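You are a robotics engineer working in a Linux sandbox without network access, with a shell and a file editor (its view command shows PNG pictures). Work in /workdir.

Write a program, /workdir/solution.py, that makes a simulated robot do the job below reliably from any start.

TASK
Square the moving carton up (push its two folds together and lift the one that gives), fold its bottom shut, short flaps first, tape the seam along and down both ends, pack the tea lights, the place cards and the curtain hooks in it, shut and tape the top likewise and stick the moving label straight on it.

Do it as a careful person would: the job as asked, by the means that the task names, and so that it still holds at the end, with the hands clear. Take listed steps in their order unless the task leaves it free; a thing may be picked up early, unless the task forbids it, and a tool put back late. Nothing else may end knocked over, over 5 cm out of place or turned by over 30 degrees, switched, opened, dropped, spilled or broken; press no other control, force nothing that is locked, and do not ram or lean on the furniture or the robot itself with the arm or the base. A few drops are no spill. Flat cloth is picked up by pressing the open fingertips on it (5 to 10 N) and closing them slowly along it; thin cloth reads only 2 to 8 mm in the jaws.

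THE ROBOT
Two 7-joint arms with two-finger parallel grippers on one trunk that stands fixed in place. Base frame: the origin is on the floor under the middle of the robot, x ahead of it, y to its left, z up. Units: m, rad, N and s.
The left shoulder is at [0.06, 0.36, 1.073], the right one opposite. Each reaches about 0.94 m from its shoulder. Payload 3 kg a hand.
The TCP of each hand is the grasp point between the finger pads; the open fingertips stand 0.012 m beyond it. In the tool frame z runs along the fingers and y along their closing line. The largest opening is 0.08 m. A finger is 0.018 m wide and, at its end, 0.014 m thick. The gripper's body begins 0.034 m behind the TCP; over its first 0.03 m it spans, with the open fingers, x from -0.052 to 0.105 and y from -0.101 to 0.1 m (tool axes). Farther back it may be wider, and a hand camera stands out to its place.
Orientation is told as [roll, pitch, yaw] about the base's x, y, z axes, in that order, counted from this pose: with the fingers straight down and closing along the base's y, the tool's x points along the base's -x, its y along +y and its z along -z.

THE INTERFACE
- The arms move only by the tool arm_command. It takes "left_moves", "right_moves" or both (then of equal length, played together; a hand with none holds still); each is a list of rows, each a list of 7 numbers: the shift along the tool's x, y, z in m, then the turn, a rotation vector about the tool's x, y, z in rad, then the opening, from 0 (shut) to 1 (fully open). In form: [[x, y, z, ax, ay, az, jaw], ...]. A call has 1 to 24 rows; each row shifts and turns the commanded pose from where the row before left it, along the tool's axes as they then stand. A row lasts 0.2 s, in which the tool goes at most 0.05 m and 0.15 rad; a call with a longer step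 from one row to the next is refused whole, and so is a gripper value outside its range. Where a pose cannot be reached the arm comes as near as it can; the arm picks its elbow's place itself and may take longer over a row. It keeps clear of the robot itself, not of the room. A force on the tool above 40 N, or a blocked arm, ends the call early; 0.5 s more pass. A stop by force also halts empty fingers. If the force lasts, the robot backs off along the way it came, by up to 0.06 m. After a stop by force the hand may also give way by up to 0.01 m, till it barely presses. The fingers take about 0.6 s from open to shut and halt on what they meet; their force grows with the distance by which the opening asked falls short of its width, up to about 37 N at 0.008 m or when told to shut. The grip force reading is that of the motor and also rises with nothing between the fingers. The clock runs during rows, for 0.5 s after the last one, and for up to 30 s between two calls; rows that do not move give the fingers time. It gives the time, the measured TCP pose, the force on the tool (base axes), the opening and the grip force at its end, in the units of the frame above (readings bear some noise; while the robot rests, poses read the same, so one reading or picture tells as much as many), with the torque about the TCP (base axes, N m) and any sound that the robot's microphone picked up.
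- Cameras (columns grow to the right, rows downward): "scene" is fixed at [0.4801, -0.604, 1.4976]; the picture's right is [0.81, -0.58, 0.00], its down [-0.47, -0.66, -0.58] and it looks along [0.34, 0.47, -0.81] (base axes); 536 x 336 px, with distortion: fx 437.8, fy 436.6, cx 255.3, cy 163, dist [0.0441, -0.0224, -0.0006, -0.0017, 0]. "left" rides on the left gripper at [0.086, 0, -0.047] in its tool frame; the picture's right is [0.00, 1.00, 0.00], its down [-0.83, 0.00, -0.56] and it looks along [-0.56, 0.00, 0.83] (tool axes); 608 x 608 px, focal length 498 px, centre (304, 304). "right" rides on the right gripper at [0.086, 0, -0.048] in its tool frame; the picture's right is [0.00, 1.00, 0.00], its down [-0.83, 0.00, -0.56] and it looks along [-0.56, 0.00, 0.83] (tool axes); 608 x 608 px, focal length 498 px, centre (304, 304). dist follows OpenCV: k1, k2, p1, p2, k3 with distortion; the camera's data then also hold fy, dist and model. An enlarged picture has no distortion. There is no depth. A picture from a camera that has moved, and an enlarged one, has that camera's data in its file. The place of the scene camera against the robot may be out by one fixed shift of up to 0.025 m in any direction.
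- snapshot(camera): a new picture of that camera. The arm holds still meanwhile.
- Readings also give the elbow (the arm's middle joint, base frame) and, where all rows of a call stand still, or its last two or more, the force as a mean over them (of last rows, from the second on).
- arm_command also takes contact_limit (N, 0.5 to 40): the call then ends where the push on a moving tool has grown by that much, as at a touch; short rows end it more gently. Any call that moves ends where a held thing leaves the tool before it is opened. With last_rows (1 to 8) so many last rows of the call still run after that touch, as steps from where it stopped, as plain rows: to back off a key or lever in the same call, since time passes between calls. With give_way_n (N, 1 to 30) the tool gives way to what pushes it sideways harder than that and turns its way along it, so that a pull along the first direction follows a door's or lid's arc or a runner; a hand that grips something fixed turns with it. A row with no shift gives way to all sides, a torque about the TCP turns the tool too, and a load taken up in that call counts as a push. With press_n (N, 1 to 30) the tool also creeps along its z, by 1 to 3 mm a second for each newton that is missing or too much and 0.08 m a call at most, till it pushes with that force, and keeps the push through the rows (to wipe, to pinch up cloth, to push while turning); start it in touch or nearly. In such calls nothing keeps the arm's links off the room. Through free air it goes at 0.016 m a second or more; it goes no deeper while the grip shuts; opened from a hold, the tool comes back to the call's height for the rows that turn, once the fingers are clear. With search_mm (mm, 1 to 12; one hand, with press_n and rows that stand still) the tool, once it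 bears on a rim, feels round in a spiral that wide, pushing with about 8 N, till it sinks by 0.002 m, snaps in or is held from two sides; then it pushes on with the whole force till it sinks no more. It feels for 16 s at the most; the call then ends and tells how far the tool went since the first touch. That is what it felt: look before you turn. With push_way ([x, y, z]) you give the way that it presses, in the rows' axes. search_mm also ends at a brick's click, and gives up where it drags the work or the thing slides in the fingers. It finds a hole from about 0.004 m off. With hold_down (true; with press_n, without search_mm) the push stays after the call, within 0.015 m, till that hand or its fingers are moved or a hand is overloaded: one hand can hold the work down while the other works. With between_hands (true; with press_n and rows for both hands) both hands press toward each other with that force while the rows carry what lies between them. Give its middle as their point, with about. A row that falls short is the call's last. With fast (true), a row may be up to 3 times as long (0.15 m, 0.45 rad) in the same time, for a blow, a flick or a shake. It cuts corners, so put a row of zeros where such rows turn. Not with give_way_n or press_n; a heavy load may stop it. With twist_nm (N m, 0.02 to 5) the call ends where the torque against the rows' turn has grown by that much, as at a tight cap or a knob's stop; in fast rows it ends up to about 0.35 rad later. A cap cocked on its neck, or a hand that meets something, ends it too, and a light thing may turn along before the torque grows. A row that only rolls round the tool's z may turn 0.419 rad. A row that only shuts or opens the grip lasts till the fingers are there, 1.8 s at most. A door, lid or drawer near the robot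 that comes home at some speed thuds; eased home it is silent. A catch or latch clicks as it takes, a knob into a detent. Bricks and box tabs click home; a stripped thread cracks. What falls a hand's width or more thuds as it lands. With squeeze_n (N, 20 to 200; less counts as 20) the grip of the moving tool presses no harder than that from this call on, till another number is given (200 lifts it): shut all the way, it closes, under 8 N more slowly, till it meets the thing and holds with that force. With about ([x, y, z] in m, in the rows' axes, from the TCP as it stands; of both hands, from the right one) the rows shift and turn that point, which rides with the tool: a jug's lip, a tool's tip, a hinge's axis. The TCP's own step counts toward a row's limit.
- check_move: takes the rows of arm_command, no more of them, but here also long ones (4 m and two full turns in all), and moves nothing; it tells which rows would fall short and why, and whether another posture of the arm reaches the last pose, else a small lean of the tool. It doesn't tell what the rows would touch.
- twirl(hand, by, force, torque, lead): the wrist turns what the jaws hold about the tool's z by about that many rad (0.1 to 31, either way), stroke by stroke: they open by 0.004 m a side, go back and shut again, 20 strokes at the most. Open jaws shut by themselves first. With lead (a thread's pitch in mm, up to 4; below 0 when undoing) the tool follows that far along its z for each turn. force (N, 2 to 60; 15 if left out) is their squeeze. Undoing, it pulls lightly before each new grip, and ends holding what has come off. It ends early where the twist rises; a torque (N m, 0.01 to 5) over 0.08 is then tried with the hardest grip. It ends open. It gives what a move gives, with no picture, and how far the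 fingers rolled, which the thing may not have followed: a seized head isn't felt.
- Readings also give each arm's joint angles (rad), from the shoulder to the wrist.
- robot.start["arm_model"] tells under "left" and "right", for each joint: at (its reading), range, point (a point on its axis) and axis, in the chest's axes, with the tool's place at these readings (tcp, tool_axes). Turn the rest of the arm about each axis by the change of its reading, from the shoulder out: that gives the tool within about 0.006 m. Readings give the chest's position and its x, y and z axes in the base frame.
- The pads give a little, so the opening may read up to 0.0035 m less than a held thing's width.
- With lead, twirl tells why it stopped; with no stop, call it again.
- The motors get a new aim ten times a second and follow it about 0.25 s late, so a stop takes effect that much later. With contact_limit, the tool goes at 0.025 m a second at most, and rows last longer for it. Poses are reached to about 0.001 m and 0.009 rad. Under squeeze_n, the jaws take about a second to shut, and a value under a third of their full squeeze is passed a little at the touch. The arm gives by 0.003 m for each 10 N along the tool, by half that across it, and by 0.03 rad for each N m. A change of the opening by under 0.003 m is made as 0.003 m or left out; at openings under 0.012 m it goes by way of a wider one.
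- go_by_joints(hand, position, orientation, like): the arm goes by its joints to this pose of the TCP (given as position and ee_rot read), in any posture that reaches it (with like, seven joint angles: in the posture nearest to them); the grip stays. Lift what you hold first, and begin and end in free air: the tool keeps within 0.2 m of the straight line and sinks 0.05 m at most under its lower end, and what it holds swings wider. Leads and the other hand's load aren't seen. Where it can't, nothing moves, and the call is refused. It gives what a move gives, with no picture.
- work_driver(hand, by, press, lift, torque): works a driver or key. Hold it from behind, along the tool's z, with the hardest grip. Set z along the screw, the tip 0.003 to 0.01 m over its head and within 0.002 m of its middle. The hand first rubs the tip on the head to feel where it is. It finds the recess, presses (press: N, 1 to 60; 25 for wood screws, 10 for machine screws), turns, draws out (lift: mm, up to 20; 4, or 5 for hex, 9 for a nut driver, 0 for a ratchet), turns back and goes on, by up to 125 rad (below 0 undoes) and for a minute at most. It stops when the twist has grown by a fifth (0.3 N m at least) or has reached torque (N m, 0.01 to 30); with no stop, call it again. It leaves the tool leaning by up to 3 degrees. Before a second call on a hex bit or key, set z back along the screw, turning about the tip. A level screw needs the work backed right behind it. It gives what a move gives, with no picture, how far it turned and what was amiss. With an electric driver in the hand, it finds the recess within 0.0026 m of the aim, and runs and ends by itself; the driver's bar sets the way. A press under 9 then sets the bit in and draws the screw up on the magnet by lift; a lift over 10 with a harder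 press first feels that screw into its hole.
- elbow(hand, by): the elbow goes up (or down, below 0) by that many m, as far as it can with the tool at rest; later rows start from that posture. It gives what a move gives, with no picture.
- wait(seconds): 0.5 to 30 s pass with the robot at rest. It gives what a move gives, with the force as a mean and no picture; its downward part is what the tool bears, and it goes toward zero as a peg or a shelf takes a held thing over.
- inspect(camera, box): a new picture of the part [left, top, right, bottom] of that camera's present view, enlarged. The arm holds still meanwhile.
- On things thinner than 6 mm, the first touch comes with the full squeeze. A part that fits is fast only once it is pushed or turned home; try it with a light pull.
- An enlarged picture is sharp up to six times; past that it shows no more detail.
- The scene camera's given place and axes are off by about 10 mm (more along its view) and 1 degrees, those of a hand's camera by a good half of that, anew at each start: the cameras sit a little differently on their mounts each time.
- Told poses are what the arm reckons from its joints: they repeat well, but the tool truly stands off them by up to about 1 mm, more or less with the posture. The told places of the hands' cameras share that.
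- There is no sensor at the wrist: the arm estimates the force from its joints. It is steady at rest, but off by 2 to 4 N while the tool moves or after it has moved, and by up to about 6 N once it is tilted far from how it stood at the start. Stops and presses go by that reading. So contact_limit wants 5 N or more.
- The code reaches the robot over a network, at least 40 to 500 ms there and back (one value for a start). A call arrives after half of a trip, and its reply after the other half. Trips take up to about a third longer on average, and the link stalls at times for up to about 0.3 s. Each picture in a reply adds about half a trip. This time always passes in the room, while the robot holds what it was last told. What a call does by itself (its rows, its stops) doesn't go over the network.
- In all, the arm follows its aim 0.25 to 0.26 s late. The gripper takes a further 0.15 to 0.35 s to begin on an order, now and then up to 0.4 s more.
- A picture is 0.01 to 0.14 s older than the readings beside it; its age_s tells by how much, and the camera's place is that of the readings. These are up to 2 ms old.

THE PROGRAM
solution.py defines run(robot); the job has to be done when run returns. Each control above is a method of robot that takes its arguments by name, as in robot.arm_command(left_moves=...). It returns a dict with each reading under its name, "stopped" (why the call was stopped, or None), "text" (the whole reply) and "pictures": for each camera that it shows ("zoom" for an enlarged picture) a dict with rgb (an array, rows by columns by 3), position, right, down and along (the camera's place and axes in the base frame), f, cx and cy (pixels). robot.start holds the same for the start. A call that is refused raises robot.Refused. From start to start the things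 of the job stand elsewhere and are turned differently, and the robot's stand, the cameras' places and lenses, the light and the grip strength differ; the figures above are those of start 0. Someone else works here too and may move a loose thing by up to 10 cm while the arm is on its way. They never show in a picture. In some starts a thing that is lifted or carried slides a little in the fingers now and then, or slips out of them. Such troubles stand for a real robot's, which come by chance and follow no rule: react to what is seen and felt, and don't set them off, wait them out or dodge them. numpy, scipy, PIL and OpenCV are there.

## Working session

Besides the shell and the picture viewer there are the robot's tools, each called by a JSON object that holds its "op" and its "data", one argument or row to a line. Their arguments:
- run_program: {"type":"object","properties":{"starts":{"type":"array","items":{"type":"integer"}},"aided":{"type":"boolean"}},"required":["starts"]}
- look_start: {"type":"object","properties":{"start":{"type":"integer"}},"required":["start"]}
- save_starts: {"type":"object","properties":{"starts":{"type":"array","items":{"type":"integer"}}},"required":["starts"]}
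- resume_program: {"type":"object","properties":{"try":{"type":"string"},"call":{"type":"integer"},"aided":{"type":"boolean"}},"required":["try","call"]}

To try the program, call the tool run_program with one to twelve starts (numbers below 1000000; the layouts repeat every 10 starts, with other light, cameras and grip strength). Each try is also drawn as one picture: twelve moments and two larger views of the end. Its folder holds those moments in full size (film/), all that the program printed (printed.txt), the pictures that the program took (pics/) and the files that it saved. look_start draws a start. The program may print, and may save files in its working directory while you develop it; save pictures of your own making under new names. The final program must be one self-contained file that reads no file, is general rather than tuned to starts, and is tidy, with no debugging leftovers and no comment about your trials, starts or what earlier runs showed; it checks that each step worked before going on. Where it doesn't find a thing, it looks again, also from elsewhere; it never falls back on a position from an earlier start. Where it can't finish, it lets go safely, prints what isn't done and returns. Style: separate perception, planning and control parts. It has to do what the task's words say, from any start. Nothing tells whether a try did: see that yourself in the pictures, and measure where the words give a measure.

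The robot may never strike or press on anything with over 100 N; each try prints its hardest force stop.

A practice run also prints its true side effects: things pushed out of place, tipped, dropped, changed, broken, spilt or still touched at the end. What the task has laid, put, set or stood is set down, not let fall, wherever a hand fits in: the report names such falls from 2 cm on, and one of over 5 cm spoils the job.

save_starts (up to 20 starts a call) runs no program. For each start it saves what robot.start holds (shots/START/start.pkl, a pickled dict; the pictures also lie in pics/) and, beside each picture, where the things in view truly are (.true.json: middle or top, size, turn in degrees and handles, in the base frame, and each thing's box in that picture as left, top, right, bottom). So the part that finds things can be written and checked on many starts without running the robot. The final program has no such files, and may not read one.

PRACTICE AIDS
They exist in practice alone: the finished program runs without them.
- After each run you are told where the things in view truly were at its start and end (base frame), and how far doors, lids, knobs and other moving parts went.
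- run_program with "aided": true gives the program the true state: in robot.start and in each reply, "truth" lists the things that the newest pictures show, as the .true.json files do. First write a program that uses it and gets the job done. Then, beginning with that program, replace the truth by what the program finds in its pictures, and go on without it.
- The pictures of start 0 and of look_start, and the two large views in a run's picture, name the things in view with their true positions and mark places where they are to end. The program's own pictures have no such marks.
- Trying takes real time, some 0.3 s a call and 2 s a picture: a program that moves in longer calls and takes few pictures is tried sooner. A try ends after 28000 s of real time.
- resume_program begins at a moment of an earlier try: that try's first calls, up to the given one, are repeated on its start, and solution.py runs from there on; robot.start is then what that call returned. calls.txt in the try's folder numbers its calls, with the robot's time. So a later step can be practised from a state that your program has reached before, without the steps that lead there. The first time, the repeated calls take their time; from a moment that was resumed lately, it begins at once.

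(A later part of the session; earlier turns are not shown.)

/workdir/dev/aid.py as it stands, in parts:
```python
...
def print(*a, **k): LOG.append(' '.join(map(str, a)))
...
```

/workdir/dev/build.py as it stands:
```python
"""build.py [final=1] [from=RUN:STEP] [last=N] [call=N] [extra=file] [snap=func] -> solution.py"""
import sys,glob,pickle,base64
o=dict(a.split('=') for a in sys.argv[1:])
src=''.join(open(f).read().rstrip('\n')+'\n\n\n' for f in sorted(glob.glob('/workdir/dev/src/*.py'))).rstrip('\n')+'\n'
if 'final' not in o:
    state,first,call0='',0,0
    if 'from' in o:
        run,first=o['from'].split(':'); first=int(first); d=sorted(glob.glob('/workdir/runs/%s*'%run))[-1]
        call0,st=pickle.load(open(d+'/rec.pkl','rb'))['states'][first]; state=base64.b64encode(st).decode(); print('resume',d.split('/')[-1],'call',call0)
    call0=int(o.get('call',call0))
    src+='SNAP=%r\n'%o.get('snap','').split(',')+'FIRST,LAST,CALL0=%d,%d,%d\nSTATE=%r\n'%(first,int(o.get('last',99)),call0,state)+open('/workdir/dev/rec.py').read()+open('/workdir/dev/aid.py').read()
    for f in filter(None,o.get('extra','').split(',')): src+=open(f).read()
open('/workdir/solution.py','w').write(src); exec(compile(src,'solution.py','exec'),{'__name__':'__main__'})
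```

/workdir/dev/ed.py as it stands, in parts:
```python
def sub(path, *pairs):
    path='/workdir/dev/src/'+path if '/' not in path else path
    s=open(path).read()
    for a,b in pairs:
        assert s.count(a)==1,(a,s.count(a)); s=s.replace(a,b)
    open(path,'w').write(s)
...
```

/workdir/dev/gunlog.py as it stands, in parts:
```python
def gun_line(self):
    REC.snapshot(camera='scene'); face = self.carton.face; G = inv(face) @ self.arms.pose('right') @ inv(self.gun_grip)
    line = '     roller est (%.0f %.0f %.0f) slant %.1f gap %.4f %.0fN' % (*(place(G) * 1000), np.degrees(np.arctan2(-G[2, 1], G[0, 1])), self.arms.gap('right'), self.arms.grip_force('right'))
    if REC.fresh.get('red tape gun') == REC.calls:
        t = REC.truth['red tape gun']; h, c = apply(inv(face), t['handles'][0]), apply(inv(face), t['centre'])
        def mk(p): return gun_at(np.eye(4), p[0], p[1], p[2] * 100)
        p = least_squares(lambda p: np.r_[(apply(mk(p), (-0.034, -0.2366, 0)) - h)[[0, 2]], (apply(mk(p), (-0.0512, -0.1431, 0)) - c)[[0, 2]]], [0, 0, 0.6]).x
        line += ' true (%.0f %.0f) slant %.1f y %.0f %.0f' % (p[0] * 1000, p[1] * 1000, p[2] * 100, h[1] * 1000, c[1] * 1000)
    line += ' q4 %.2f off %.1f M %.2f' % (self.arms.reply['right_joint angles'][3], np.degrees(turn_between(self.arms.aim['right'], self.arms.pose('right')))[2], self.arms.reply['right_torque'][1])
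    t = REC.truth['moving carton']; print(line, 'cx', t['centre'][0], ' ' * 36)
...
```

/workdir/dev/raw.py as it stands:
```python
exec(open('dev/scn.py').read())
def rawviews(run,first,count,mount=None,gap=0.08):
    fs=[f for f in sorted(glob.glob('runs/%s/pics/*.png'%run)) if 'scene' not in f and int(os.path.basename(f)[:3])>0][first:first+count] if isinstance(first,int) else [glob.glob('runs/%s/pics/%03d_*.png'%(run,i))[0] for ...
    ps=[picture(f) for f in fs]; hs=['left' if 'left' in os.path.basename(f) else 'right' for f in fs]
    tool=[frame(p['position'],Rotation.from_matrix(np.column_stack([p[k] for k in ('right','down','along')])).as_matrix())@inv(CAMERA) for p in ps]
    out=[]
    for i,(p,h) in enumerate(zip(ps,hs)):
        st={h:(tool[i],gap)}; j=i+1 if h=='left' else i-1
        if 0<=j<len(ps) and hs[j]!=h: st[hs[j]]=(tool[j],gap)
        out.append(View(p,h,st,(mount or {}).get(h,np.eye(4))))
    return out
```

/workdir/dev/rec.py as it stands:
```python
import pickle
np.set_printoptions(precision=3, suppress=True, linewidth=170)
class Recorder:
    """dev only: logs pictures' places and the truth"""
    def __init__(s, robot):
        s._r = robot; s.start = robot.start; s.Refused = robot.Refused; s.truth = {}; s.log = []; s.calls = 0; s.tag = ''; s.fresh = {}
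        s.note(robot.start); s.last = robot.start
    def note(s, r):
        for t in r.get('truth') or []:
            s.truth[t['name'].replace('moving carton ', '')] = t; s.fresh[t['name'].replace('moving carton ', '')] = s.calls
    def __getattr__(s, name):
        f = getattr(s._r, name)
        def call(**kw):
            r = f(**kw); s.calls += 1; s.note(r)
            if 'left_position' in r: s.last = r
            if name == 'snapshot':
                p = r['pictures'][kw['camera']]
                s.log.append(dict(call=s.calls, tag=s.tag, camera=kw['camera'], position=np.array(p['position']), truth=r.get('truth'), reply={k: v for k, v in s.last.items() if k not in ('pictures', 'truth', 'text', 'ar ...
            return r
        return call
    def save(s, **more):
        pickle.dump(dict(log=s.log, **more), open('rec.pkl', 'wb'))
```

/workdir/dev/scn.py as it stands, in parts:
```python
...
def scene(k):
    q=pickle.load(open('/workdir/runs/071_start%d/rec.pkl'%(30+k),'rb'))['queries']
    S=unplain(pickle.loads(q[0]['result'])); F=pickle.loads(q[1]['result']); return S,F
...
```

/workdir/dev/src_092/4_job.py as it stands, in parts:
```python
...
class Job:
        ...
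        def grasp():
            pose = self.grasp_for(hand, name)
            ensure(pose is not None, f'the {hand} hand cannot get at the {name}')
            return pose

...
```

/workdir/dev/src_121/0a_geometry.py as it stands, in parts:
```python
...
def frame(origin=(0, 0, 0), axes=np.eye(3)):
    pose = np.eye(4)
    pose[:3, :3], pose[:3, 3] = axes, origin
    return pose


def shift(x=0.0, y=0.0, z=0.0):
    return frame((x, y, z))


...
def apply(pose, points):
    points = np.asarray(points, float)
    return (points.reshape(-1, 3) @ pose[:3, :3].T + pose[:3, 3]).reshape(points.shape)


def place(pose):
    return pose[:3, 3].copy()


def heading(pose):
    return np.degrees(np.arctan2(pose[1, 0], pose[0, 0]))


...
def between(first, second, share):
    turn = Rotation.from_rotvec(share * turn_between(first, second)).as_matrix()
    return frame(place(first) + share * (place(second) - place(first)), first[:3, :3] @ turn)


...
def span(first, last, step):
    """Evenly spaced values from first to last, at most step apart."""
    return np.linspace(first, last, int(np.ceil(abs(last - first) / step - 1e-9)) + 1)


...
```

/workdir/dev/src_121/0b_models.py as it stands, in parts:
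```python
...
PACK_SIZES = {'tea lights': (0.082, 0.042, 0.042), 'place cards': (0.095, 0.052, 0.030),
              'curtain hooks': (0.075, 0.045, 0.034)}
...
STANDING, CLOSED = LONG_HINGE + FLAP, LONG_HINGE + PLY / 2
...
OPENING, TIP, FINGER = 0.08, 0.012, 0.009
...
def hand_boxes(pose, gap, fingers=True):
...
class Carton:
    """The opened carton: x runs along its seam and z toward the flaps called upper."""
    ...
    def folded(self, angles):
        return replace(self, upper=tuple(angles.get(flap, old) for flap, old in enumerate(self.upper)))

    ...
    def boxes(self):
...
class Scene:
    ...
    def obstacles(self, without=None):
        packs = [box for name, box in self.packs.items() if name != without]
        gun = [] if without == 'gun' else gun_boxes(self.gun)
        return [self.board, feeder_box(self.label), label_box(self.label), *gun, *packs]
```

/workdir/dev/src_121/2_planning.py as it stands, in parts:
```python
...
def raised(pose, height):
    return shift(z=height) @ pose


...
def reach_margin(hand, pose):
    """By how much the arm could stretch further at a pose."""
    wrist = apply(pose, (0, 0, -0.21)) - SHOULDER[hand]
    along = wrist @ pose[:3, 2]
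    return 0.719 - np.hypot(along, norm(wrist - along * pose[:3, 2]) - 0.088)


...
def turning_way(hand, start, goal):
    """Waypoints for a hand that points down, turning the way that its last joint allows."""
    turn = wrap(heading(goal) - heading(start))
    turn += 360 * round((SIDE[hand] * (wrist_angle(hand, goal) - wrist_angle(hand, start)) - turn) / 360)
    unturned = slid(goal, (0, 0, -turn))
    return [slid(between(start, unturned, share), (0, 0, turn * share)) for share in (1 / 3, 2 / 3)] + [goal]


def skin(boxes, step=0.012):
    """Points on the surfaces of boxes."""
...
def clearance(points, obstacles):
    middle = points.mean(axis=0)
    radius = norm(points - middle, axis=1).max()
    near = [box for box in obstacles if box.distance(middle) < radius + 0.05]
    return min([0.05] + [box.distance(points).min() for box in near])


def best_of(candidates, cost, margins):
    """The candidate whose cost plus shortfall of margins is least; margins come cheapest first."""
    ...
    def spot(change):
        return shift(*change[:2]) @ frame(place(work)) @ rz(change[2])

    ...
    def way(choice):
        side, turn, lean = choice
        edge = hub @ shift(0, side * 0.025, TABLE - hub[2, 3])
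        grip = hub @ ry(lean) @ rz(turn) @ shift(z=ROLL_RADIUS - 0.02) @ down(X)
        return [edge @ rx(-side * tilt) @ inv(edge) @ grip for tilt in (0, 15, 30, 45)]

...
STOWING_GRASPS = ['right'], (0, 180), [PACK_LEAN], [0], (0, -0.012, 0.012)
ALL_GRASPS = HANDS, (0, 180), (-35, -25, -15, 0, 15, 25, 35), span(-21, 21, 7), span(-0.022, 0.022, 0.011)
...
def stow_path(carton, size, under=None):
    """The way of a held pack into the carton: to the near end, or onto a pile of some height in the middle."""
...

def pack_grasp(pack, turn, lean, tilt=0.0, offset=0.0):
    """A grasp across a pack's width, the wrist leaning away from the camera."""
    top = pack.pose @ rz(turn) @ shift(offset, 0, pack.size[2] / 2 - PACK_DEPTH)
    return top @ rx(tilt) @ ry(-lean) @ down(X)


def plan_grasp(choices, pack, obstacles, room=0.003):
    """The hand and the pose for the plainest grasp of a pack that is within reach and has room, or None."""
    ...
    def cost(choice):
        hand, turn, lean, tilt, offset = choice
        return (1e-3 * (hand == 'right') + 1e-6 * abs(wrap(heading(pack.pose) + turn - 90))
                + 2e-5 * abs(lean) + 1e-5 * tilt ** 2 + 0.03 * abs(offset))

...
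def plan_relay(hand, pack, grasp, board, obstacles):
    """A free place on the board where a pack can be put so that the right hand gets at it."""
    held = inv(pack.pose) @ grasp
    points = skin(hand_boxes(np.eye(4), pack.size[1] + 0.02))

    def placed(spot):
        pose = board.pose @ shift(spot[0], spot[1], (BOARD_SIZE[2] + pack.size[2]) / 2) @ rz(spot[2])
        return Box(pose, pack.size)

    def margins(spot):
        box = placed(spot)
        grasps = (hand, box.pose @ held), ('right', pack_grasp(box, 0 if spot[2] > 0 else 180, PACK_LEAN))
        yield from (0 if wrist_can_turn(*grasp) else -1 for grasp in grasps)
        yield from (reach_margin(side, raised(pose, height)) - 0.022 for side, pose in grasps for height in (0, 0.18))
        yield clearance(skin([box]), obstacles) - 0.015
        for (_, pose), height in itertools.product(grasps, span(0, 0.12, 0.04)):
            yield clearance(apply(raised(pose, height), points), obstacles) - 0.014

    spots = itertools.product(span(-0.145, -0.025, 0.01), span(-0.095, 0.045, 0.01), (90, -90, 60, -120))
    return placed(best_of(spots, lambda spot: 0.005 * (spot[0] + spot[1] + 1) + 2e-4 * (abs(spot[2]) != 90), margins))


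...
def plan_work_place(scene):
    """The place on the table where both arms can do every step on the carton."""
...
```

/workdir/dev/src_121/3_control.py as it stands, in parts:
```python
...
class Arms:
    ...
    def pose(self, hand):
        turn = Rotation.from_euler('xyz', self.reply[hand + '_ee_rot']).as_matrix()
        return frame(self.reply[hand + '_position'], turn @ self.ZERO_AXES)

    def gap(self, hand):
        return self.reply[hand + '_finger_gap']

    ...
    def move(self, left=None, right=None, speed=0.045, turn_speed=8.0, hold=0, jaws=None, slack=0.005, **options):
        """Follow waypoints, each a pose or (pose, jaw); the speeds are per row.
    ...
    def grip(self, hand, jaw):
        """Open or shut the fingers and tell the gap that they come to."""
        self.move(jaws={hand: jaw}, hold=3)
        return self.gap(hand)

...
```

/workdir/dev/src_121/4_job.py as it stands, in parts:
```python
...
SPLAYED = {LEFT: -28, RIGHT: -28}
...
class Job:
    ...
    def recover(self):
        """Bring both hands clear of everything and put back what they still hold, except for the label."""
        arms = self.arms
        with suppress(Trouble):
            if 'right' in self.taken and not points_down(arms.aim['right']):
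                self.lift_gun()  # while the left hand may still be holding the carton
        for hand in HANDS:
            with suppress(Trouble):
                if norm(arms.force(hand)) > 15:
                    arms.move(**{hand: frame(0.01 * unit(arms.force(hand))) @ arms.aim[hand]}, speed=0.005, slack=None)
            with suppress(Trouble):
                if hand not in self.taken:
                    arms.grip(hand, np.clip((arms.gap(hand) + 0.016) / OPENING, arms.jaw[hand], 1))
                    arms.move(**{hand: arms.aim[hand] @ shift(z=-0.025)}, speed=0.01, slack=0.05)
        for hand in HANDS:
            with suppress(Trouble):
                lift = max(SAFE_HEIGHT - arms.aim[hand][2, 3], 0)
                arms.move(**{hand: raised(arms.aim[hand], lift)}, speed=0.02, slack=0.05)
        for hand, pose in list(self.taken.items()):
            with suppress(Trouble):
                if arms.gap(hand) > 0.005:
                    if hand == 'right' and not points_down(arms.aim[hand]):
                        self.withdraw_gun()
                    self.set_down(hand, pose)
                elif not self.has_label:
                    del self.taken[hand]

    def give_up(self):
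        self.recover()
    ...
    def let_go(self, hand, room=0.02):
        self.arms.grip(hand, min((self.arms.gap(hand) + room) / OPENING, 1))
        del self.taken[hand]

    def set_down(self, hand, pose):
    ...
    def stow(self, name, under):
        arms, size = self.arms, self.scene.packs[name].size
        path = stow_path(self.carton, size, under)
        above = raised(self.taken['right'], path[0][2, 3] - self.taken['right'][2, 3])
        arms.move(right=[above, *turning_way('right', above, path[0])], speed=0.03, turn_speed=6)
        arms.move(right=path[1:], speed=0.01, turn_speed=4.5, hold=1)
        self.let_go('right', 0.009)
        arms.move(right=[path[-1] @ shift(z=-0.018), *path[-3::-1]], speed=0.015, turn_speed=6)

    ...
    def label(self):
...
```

View /workdir/v/a.png

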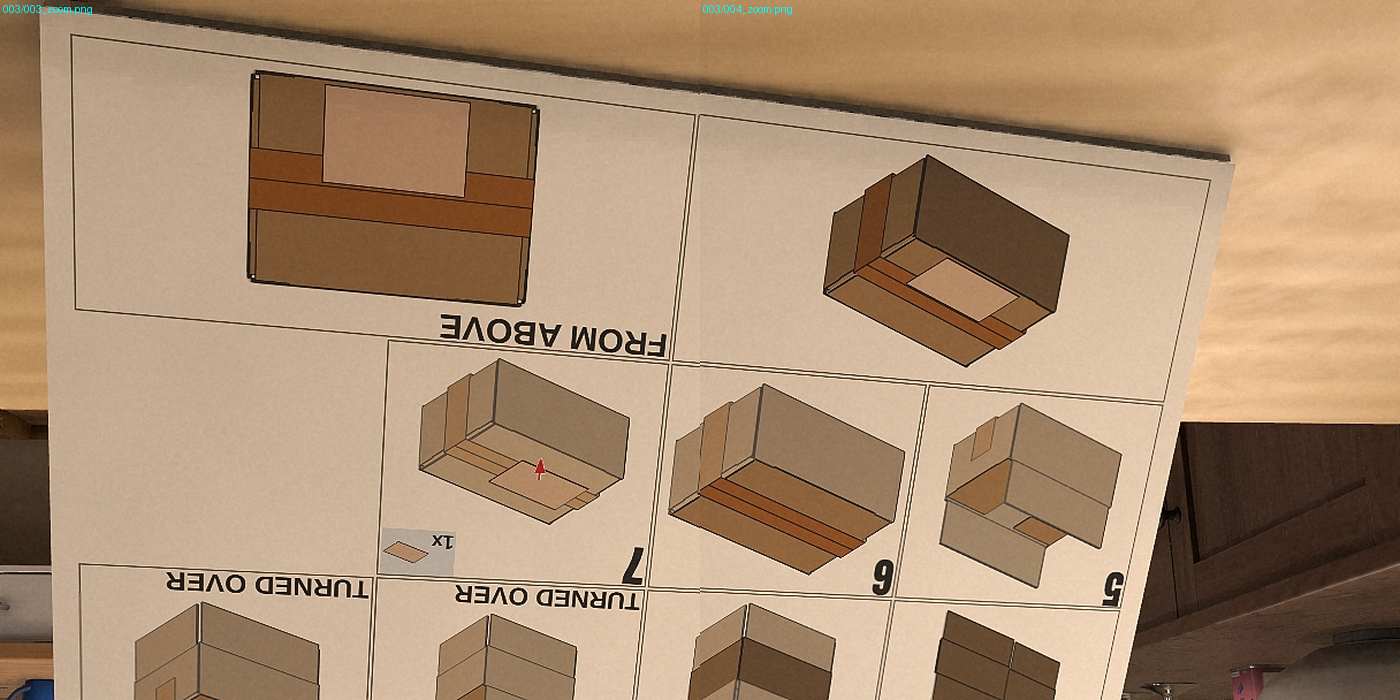

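```bash
cd /workdir && cat dev/ed.py && python3 - <<'EOF'
exec(open('dev/ed.py').read())
sub('2_planning',
('''def pack_grasp(pack, turn''','''def carrying_way(grasp, entry, carton):
    """The way of a pack to above the carton; as far as the arm reaches, it keeps back from the table's edge."""
    def kept_back(pose):
        room = max(0.07 - apply(inv(carton.pose), place(pose))[0], 0)
        poses = [frame(inward * carton.pose[:3, 0]) @ pose for inward in span(room, 0, 0.01)]
        return max(poses, key=lambda pose: min(reach_margin('right', pose), 0.025))

    above = raised(grasp, entry[2, 3] - grasp[2, 3])
    return [raised(grasp, 0.04), *map(kept_back, [above, *turning_way('right', above, entry)[:-1]]), entry]


def pack_grasp(pack, turn'''),
('''    spots = itertools.product(span(-0.145, -0.025, 0.01), span(-0.095, 0.045, 0.01), (90, -90, 60, -120))
    return placed(best_of(spots, lambda spot: 0.005 * (spot[0] + spot[1] + 1) + 2e-4 * (abs(spot[2]) != 90), margins))
''','''    def cost(spot):
        return 0.005 * (abs(spot[0] + 0.115) + spot[1] + 1) + 2e-4 * (abs(spot[2]) != 90)

    spots = itertools.product(span(-0.145, -0.025, 0.01), span(-0.095, 0.045, 0.01), (90, -90, 60, -120))
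    return placed(best_of(spots, cost, margins))
'''))
sub('4_job',
('''        above = raised(self.taken['right'], path[0][2, 3] - self.taken['right'][2, 3])
        arms.move(right=[above, *turning_way('right', above, path[0])], speed=0.03, turn_speed=6)
''','''        arms.move(right=carrying_way(self.taken['right'], path[0], self.carton), speed=0.03, turn_speed=6)
'''),
('''        self.arms.grip(hand, min((self.arms.gap(hand) + room) / OPENING, 1))
        del self.taken[hand]
''','''        del self.taken[hand]
        self.arms.grip(hand, min((self.arms.gap(hand) + room) / OPENING, 1))
'''))
EOF
cat dev/scn.py | head -60; cat dev/t56.py
```

```text
def sub(path, *pairs):
    path='/workdir/dev/src/'+path if '/' not in path else path
    s=open(path).read()
    for a,b in pairs:
        assert s.count(a)==1,(a,s.count(a)); s=s.replace(a,b)
    open(path,'w').write(s)
def cut(path, a, b, new):
    path='/workdir/dev/src/'+path if '/' not in path else path
    s=open(path).read(); i=s.index(a); j=s.index(b,i) if b else len(s)
    open(path,'w').write(s[:i]+new+s[j:])
exec(open('/workdir/dev/off.py').read())
def unplain(x):
    if isinstance(x, tuple) and len(x) == 2 and isinstance(x[0], str): return globals()[x[0]](**{k: unplain(v) for k, v in x[1].items()})
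    if isinstance(x, dict): return {k: unplain(v) for k, v in x.items()}
    return x
EDGE=[0.565,0.555,0.55,0.56,0.615,0.565,0.57,0.58,0.545,0.575]
def scene(k):
    q=pickle.load(open('/workdir/runs/071_start%d/rec.pkl'%(30+k),'rb'))['queries']
    S=unplain(pickle.loads(q[0]['result'])); F=pickle.loads(q[1]['result']); return S,F
def top(im,box,col,t=1):
    c=box.corners()[:,:2]; u=np.stack([(0.35-c[:,1])*380,(1.0-c[:,0])*380],1); cv2.polylines(im,[cv2.convexHull(u.astype(np.int32))],True,col,t)
def sheetbox(F): return box_from(F,(-0.131,0.131),(-0.1915,0.1915),(0,0.008))
def canvas(S):
    im=np.full((200,440,3),255,np.uint8); r=int((1-S.table_edge)*380); im[r]=(150,150,150)
    for b in S.obstacles(): top(im,b,(0,0,0))
    return im
if __name__=='__main__' and 'scn' in sys.argv[0]:
    ims=[]
    for k in range(10):
        S,F=scene(k); im=canvas(S); top(im,sheetbox(F),(200,120,0)); G=plan_flat_place(F,S); top(im,sheetbox(G),(0,160,0))
        for h,p in flat_grip(G,0.394).items():
            for b in hand_boxes(p,0.048)[:3]: top(im,b,(0,0,255))
        cv2.putText(im,str(k),(5,20),0,0.7,(255,0,0),2); ims.append(im); print(k,round(S.table_edge,3),EDGE[k],place(F)[:2],round(heading(F)),place(S.gun)[:2],round(heading(S.gun)))
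    sheet(ims,3)
ALL=[d[5:] for d in sorted(glob.glob('runs/07[18]*')+glob.glob('runs/080*'))]
def Cal(n):
    R=Run(n)
    if os.path.exists('dev/cal/%s.pkl'%n): R.mount,R.P=pickle.load(open('dev/cal/%s.pkl'%n,'rb'))
    return R
def Q(R,kind): return [dict(q,guess=unplain(pickle.loads(q['guess'])),result=unplain(pickle.loads(q['result'])),k=k) for k,q in enumerate(R.rec['queries']) if q['kind']==kind]
def err(a,b,per=360): return '(%3.0f %3.0f %4.1f)'%(*((place(a)-place(b))[:2]*1000),wrap(heading(a)-heading(b),per))
import sys,time
exec(open('dev/raw.py').read())
for run in sys.argv[1:]:
    t=time.time()
    try:
        m,sc,flat=find_all(rawviews(run,0,12))
        f=lambda p:'(%.3f %.3f %.0f)'%(p[0,3],p[1,3],heading(p))
        print(run,'flat',f(flat),'board',f(sc.board.pose),'label',f(sc.label),'gun',f(sc.gun@shift(-0.0512,-0.1431)),*[f(b.pose) for b in sc.packs.values()],'edge %.3f'%sc.table_edge,'%.0fs'%(time.time()-t),flush=True)
    except Trouble as e: print(run,e)Traceback (most recent call last):
  File "<stdin>", line 2, in <module>
  File "<string>", line 3, in sub
FileNotFoundError: [Errno 2] No such file or directory: '/workdir/dev/src/2_planning'
```

```bash
cd /workdir && python3 - <<'EOF'
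exec(open('dev/ed.py').read())
sub('2_planning.py',
('''def pack_grasp(pack, turn''','''def carrying_way(grasp, entry, carton):
    """The way of a pack to above the carton; as far as the arm reaches, it keeps back from the table's edge."""
    def kept_back(pose):
        room = max(0.07 - apply(inv(carton.pose), place(pose))[0], 0)
        poses = [frame(inward * carton.pose[:3, 0]) @ pose for inward in span(room, 0, 0.01)]
        return max(poses, key=lambda pose: min(reach_margin('right', pose), 0.025))

    above = raised(grasp, entry[2, 3] - grasp[2, 3])
    return [raised(grasp, 0.04), *map(kept_back, [above, *turning_way('right', above, entry)[:-1]]), entry]


def pack_grasp(pack, turn'''),
('''    spots = itertools.product(span(-0.145, -0.025, 0.01), span(-0.095, 0.045, 0.01), (90, -90, 60, -120))
    return placed(best_of(spots, lambda spot: 0.005 * (spot[0] + spot[1] + 1) + 2e-4 * (abs(spot[2]) != 90), margins))
''','''    def cost(spot):
        return 0.005 * (abs(spot[0] + 0.115) + spot[1] + 1) + 2e-4 * (abs(spot[2]) != 90)

    spots = itertools.product(span(-0.145, -0.025, 0.01), span(-0.095, 0.045, 0.01), (90, -90, 60, -120))
    return placed(best_of(spots, cost, margins))
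'''))
sub('4_job.py',
('''        above = raised(self.taken['right'], path[0][2, 3] - self.taken['right'][2, 3])
        arms.move(right=[above, *turning_way('right', above, path[0])], speed=0.03, turn_speed=6)
''','''        arms.move(right=carrying_way(self.taken['right'], path[0], self.carton), speed=0.03, turn_speed=6)
'''),
('''        self.arms.grip(hand, min((self.arms.gap(hand) + room) / OPENING, 1))
        del self.taken[hand]
''','''        del self.taken[hand]
        self.arms.grip(hand, min((self.arms.gap(hand) + room) / OPENING, 1))
'''))
EOF
cat > dev/t57.py <<'EOF'
exec(open('dev/scn.py').read())
for k in range(10):
    S,F=scene(k); W=plan_work_place(S); C=Carton(W@shift(z=CLOSED),lower=(90,)*4).folded(SPLAYED); e=S.table_edge
    print(k,'edge %.3f work'%e,place(W)[:2].round(3),round(heading(W),1),'board-e %.3f'%(S.board.pose[0,3]-e), 'label-e %.3f'%(S.label[0,3]-e))
    for name in PACK_SIZES:
        others=S.obstacles(without=name); g=plan_grasp(STOWING_GRASPS,S.packs[name],others+C.boxes()); note=''
        if not g:
            g=plan_grasp(ALL_GRASPS,S.packs[name],others+C.boxes())
            S.packs[name]=plan_relay(g[0],S.packs[name],g[1],S.board,others[1:]+C.boxes()); note='relay(%s) %s'%(g[0],(apply(inv(S.board.pose),place(S.packs[name].pose))[:2]).round(3))
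            g=plan_grasp(STOWING_GRASPS,S.packs[name],others+C.boxes())
        P=S.packs[name]; way=[g[1]]+carrying_way(g[1],stow_path(C,P.size,0)[0],C)
        pts=np.vstack([skin(hand_boxes(np.eye(4),P.size[1])),apply(inv(g[1]),skin([P]))])
        poses=[between(a,b,s) for a,b in zip(way[1:],way[2:]) for s in span(0,1,0.1)]
        print('   %-13s'%name,' '.join('(%.0f %.0f)'%((p[0,3]-e)*1000,(p[1,3]-W[1,3])*1000) for p in way[1:]),'reach %.3f clear %.3f'%(min(reach_margin('right',p) for p in poses),min(clearance(apply(p,pts),others+C.boxes()) for p in poses)),note)
        del S.packs[name]
EOF
export OMP_NUM_THREADS=1 OPENBLAS_NUM_THREADS=1; python3 dev/t57.py
```

```text
Traceback (most recent call last):
  File "/workdir/dev/t57.py", line 3, in <module>
    S,F=scene(k); W=plan_work_place(S); C=Carton(W@shift(z=CLOSED),lower=(90,)*4).folded(SPLAYED); e=S.table_edge
                                                                                         ^^^^^^^
NameError: name 'SPLAYED' is not defined
```

```bash
cd /workdir && sed -i '1a SPLAYED={LEFT:-28,RIGHT:-28}' dev/t57.py && export OMP_NUM_THREADS=1 OPENBLAS_NUM_THREADS=1; python3 dev/t57.py
```

```text
0 edge 0.571 work [ 0.66 -0.22] -2.5 board-e 0.200 label-e 0.280
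   tea lights    (89 290) (89 290) (148 187) (163 87) (89 -9) reach 0.015 clear 0.020 
   place cards   (64 395) (92 394) (170 257) (164 123) (89 -7) reach 0.031 clear 0.032 
   curtain hooks (87 267) (171 263) (167 173) (163 82) (89 -5) reach 0.033 clear 0.032 relay(left) [-0.115 -0.095]
1 edge 0.583 work [ 0.67 -0.2 ] -5.0 board-e 0.200 label-e 0.281
   tea lights    (85 253) (179 245) (143 161) (154 72) (86 -9) reach 0.014 clear 0.023 
   place cards   (63 357) (102 354) (177 226) (167 107) (86 -7) reach 0.026 clear 0.031 
   curtain hooks (88 231) (167 224) (170 145) (163 67) (87 -5) reach 0.033 clear 0.029 relay(left) [-0.115 -0.095]
2 edge 0.565 work [ 0.65 -0.24] -5.0 board-e 0.200 label-e 0.280
   tea lights    (95 217) (174 210) (167 135) (161 60) (84 -9) reach 0.066 clear 0.020 relay(left) [-0.105 -0.065]
   place cards   (64 315) (172 305) (173 199) (163 93) (84 -7) reach 0.030 clear 0.030 
   curtain hooks (85 227) (174 219) (168 142) (161 66) (85 -5) reach 0.062 clear 0.027 relay(left) [-0.115 -0.055]
3 edge 0.584 work [ 0.67 -0.2 ] -5.0 board-e 0.200 label-e 0.279
   tea lights    (77 279) (161 271) (126 179) (145 81) (85 -9) reach 0.018 clear 0.024 
   place cards   (66 384) (75 383) (168 245) (166 116) (85 -7) reach 0.029 clear 0.031 
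   curtain hooks (78 255) (168 247) (170 161) (163 75) (86 -5) reach 0.026 clear 0.032 relay(left) [-0.115 -0.095]
4 edge 0.612 work [ 0.68 -0.27] -2.5 board-e 0.200 label-e 0.281Traceback (most recent call last):
  File "/workdir/dev/t57.py", line 10, in <module>
    S.packs[name]=plan_relay(g[0],S.packs[name],g[1],S.board,others[1:]+C.boxes()); note='relay(%s) %s'%(g[0],(apply(inv(S.board.pose),place(S.packs[name].pose))[:2]).round(3))
                             ~^^^
TypeError: 'NoneType' object is not subscriptable
```

```bash
cd /workdir && sed -i "s/g=plan_grasp(ALL_GRASPS,S.packs\[name\],others+C.boxes())/g=plan_grasp(ALL_GRASPS,S.packs[name],others+(C.folded({LEFT:0,RIGHT:0}) if name=='tea lights' else C).boxes())/; s/range(10)/range(4,10)/" dev/t57.py && export OMP_NUM_THREADS=1 OPENBLAS_NUM_THREADS=1; python3 dev/t57.py
```

```text
4 edge 0.612 work [ 0.68 -0.27] -2.5 board-e 0.200 label-e 0.281
   tea lights    (168 218) (168 218) (144 142) (141 65) (68 -9) reach 0.056 clear 0.006 relay(left) [-0.035 -0.045]
   place cards   (62 286) (150 282) (146 185) (142 87) (68 -7) reach 0.028 clear 0.031 
   curtain hooks (88 231) (148 228) (145 150) (141 71) (68 -5) reach 0.046 clear 0.030 relay(left) [-0.115 -0.025]
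5 edge 0.592 work [ 0.68 -0.16] -5.0 board-e 0.200 label-e 0.280
   tea lights    (86 273) (134 269) (96 178) (126 82) (87 -9) reach 0.016 clear 0.024 
   place cards   (90 250) (130 247) (172 157) (165 72) (87 -7) reach 0.027 clear 0.034 relay(left) [-0.115 -0.095]
   curtain hooks (90 250) (130 247) (172 158) (165 73) (88 -5) reach 0.027 clear 0.032 relay(left) [-0.115 -0.095]
6 edge 0.579 work [ 0.67 -0.2 ] -5.0 board-e 0.200 label-e 0.280
   tea lights    (86 257) (183 249) (146 163) (158 74) (90 -9) reach 0.014 clear 0.023 
   place cards   (63 361) (102 357) (181 229) (171 108) (90 -7) reach 0.025 clear 0.032 
   curtain hooks (90 234) (172 227) (174 147) (167 68) (91 -5) reach 0.030 clear 0.031 relay(left) [-0.115 -0.095]
7 edge 0.570 work [ 0.66 -0.24] -5.0 board-e 0.200 label-e 0.281
   tea lights    (118 225) (180 220) (173 142) (166 63) (89 -9) reach 0.072 clear 0.016 relay(left) [-0.085 -0.055]
   place cards   (62 309) (167 300) (177 194) (168 91) (89 -7) reach 0.030 clear 0.031 
   curtain hooks (89 233) (180 225) (173 146) (166 68) (90 -5) reach 0.047 clear 0.030 relay(left) [-0.115 -0.045]
8 edge 0.549 work [ 0.65 -0.22] 0.0 board-e 0.200 label-e 0.281
   tea lights    (89 241) (125 241) (171 157) (171 74) (101 -9) reach 0.027 clear 0.014 
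   place cards   (64 345) (152 345) (171 228) (171 110) (101 -7) reach 0.030 clear 0.032 
   curtain hooks (87 227) (171 227) (171 150) (171 72) (101 -5) reach 0.068 clear 0.030 relay(left) [-0.115 -0.085]
9 edge 0.568 work [ 0.66 -0.22] -2.5 board-e 0.200 label-e 0.280
   tea lights    (92 274) (92 274) (160 176) (166 82) (92 -9) reach 0.022 clear 0.020 
   place cards   (63 377) (111 375) (173 245) (167 117) (92 -7) reach 0.029 clear 0.031 
   curtain hooks (90 251) (173 247) (169 162) (165 77) (92 -5) reach 0.039 clear 0.032 relay(left) [-0.115 -0.095]
```

```bash
cd /workdir && python3 dev/build.py final=1 && python3 dev/lint.py | grep -v 'top\|unused local'; cp solution.py dev/final_123.py; cp -r dev/src dev/src_123
```

```text
unused ['run']
long lines 0 of 2263
```

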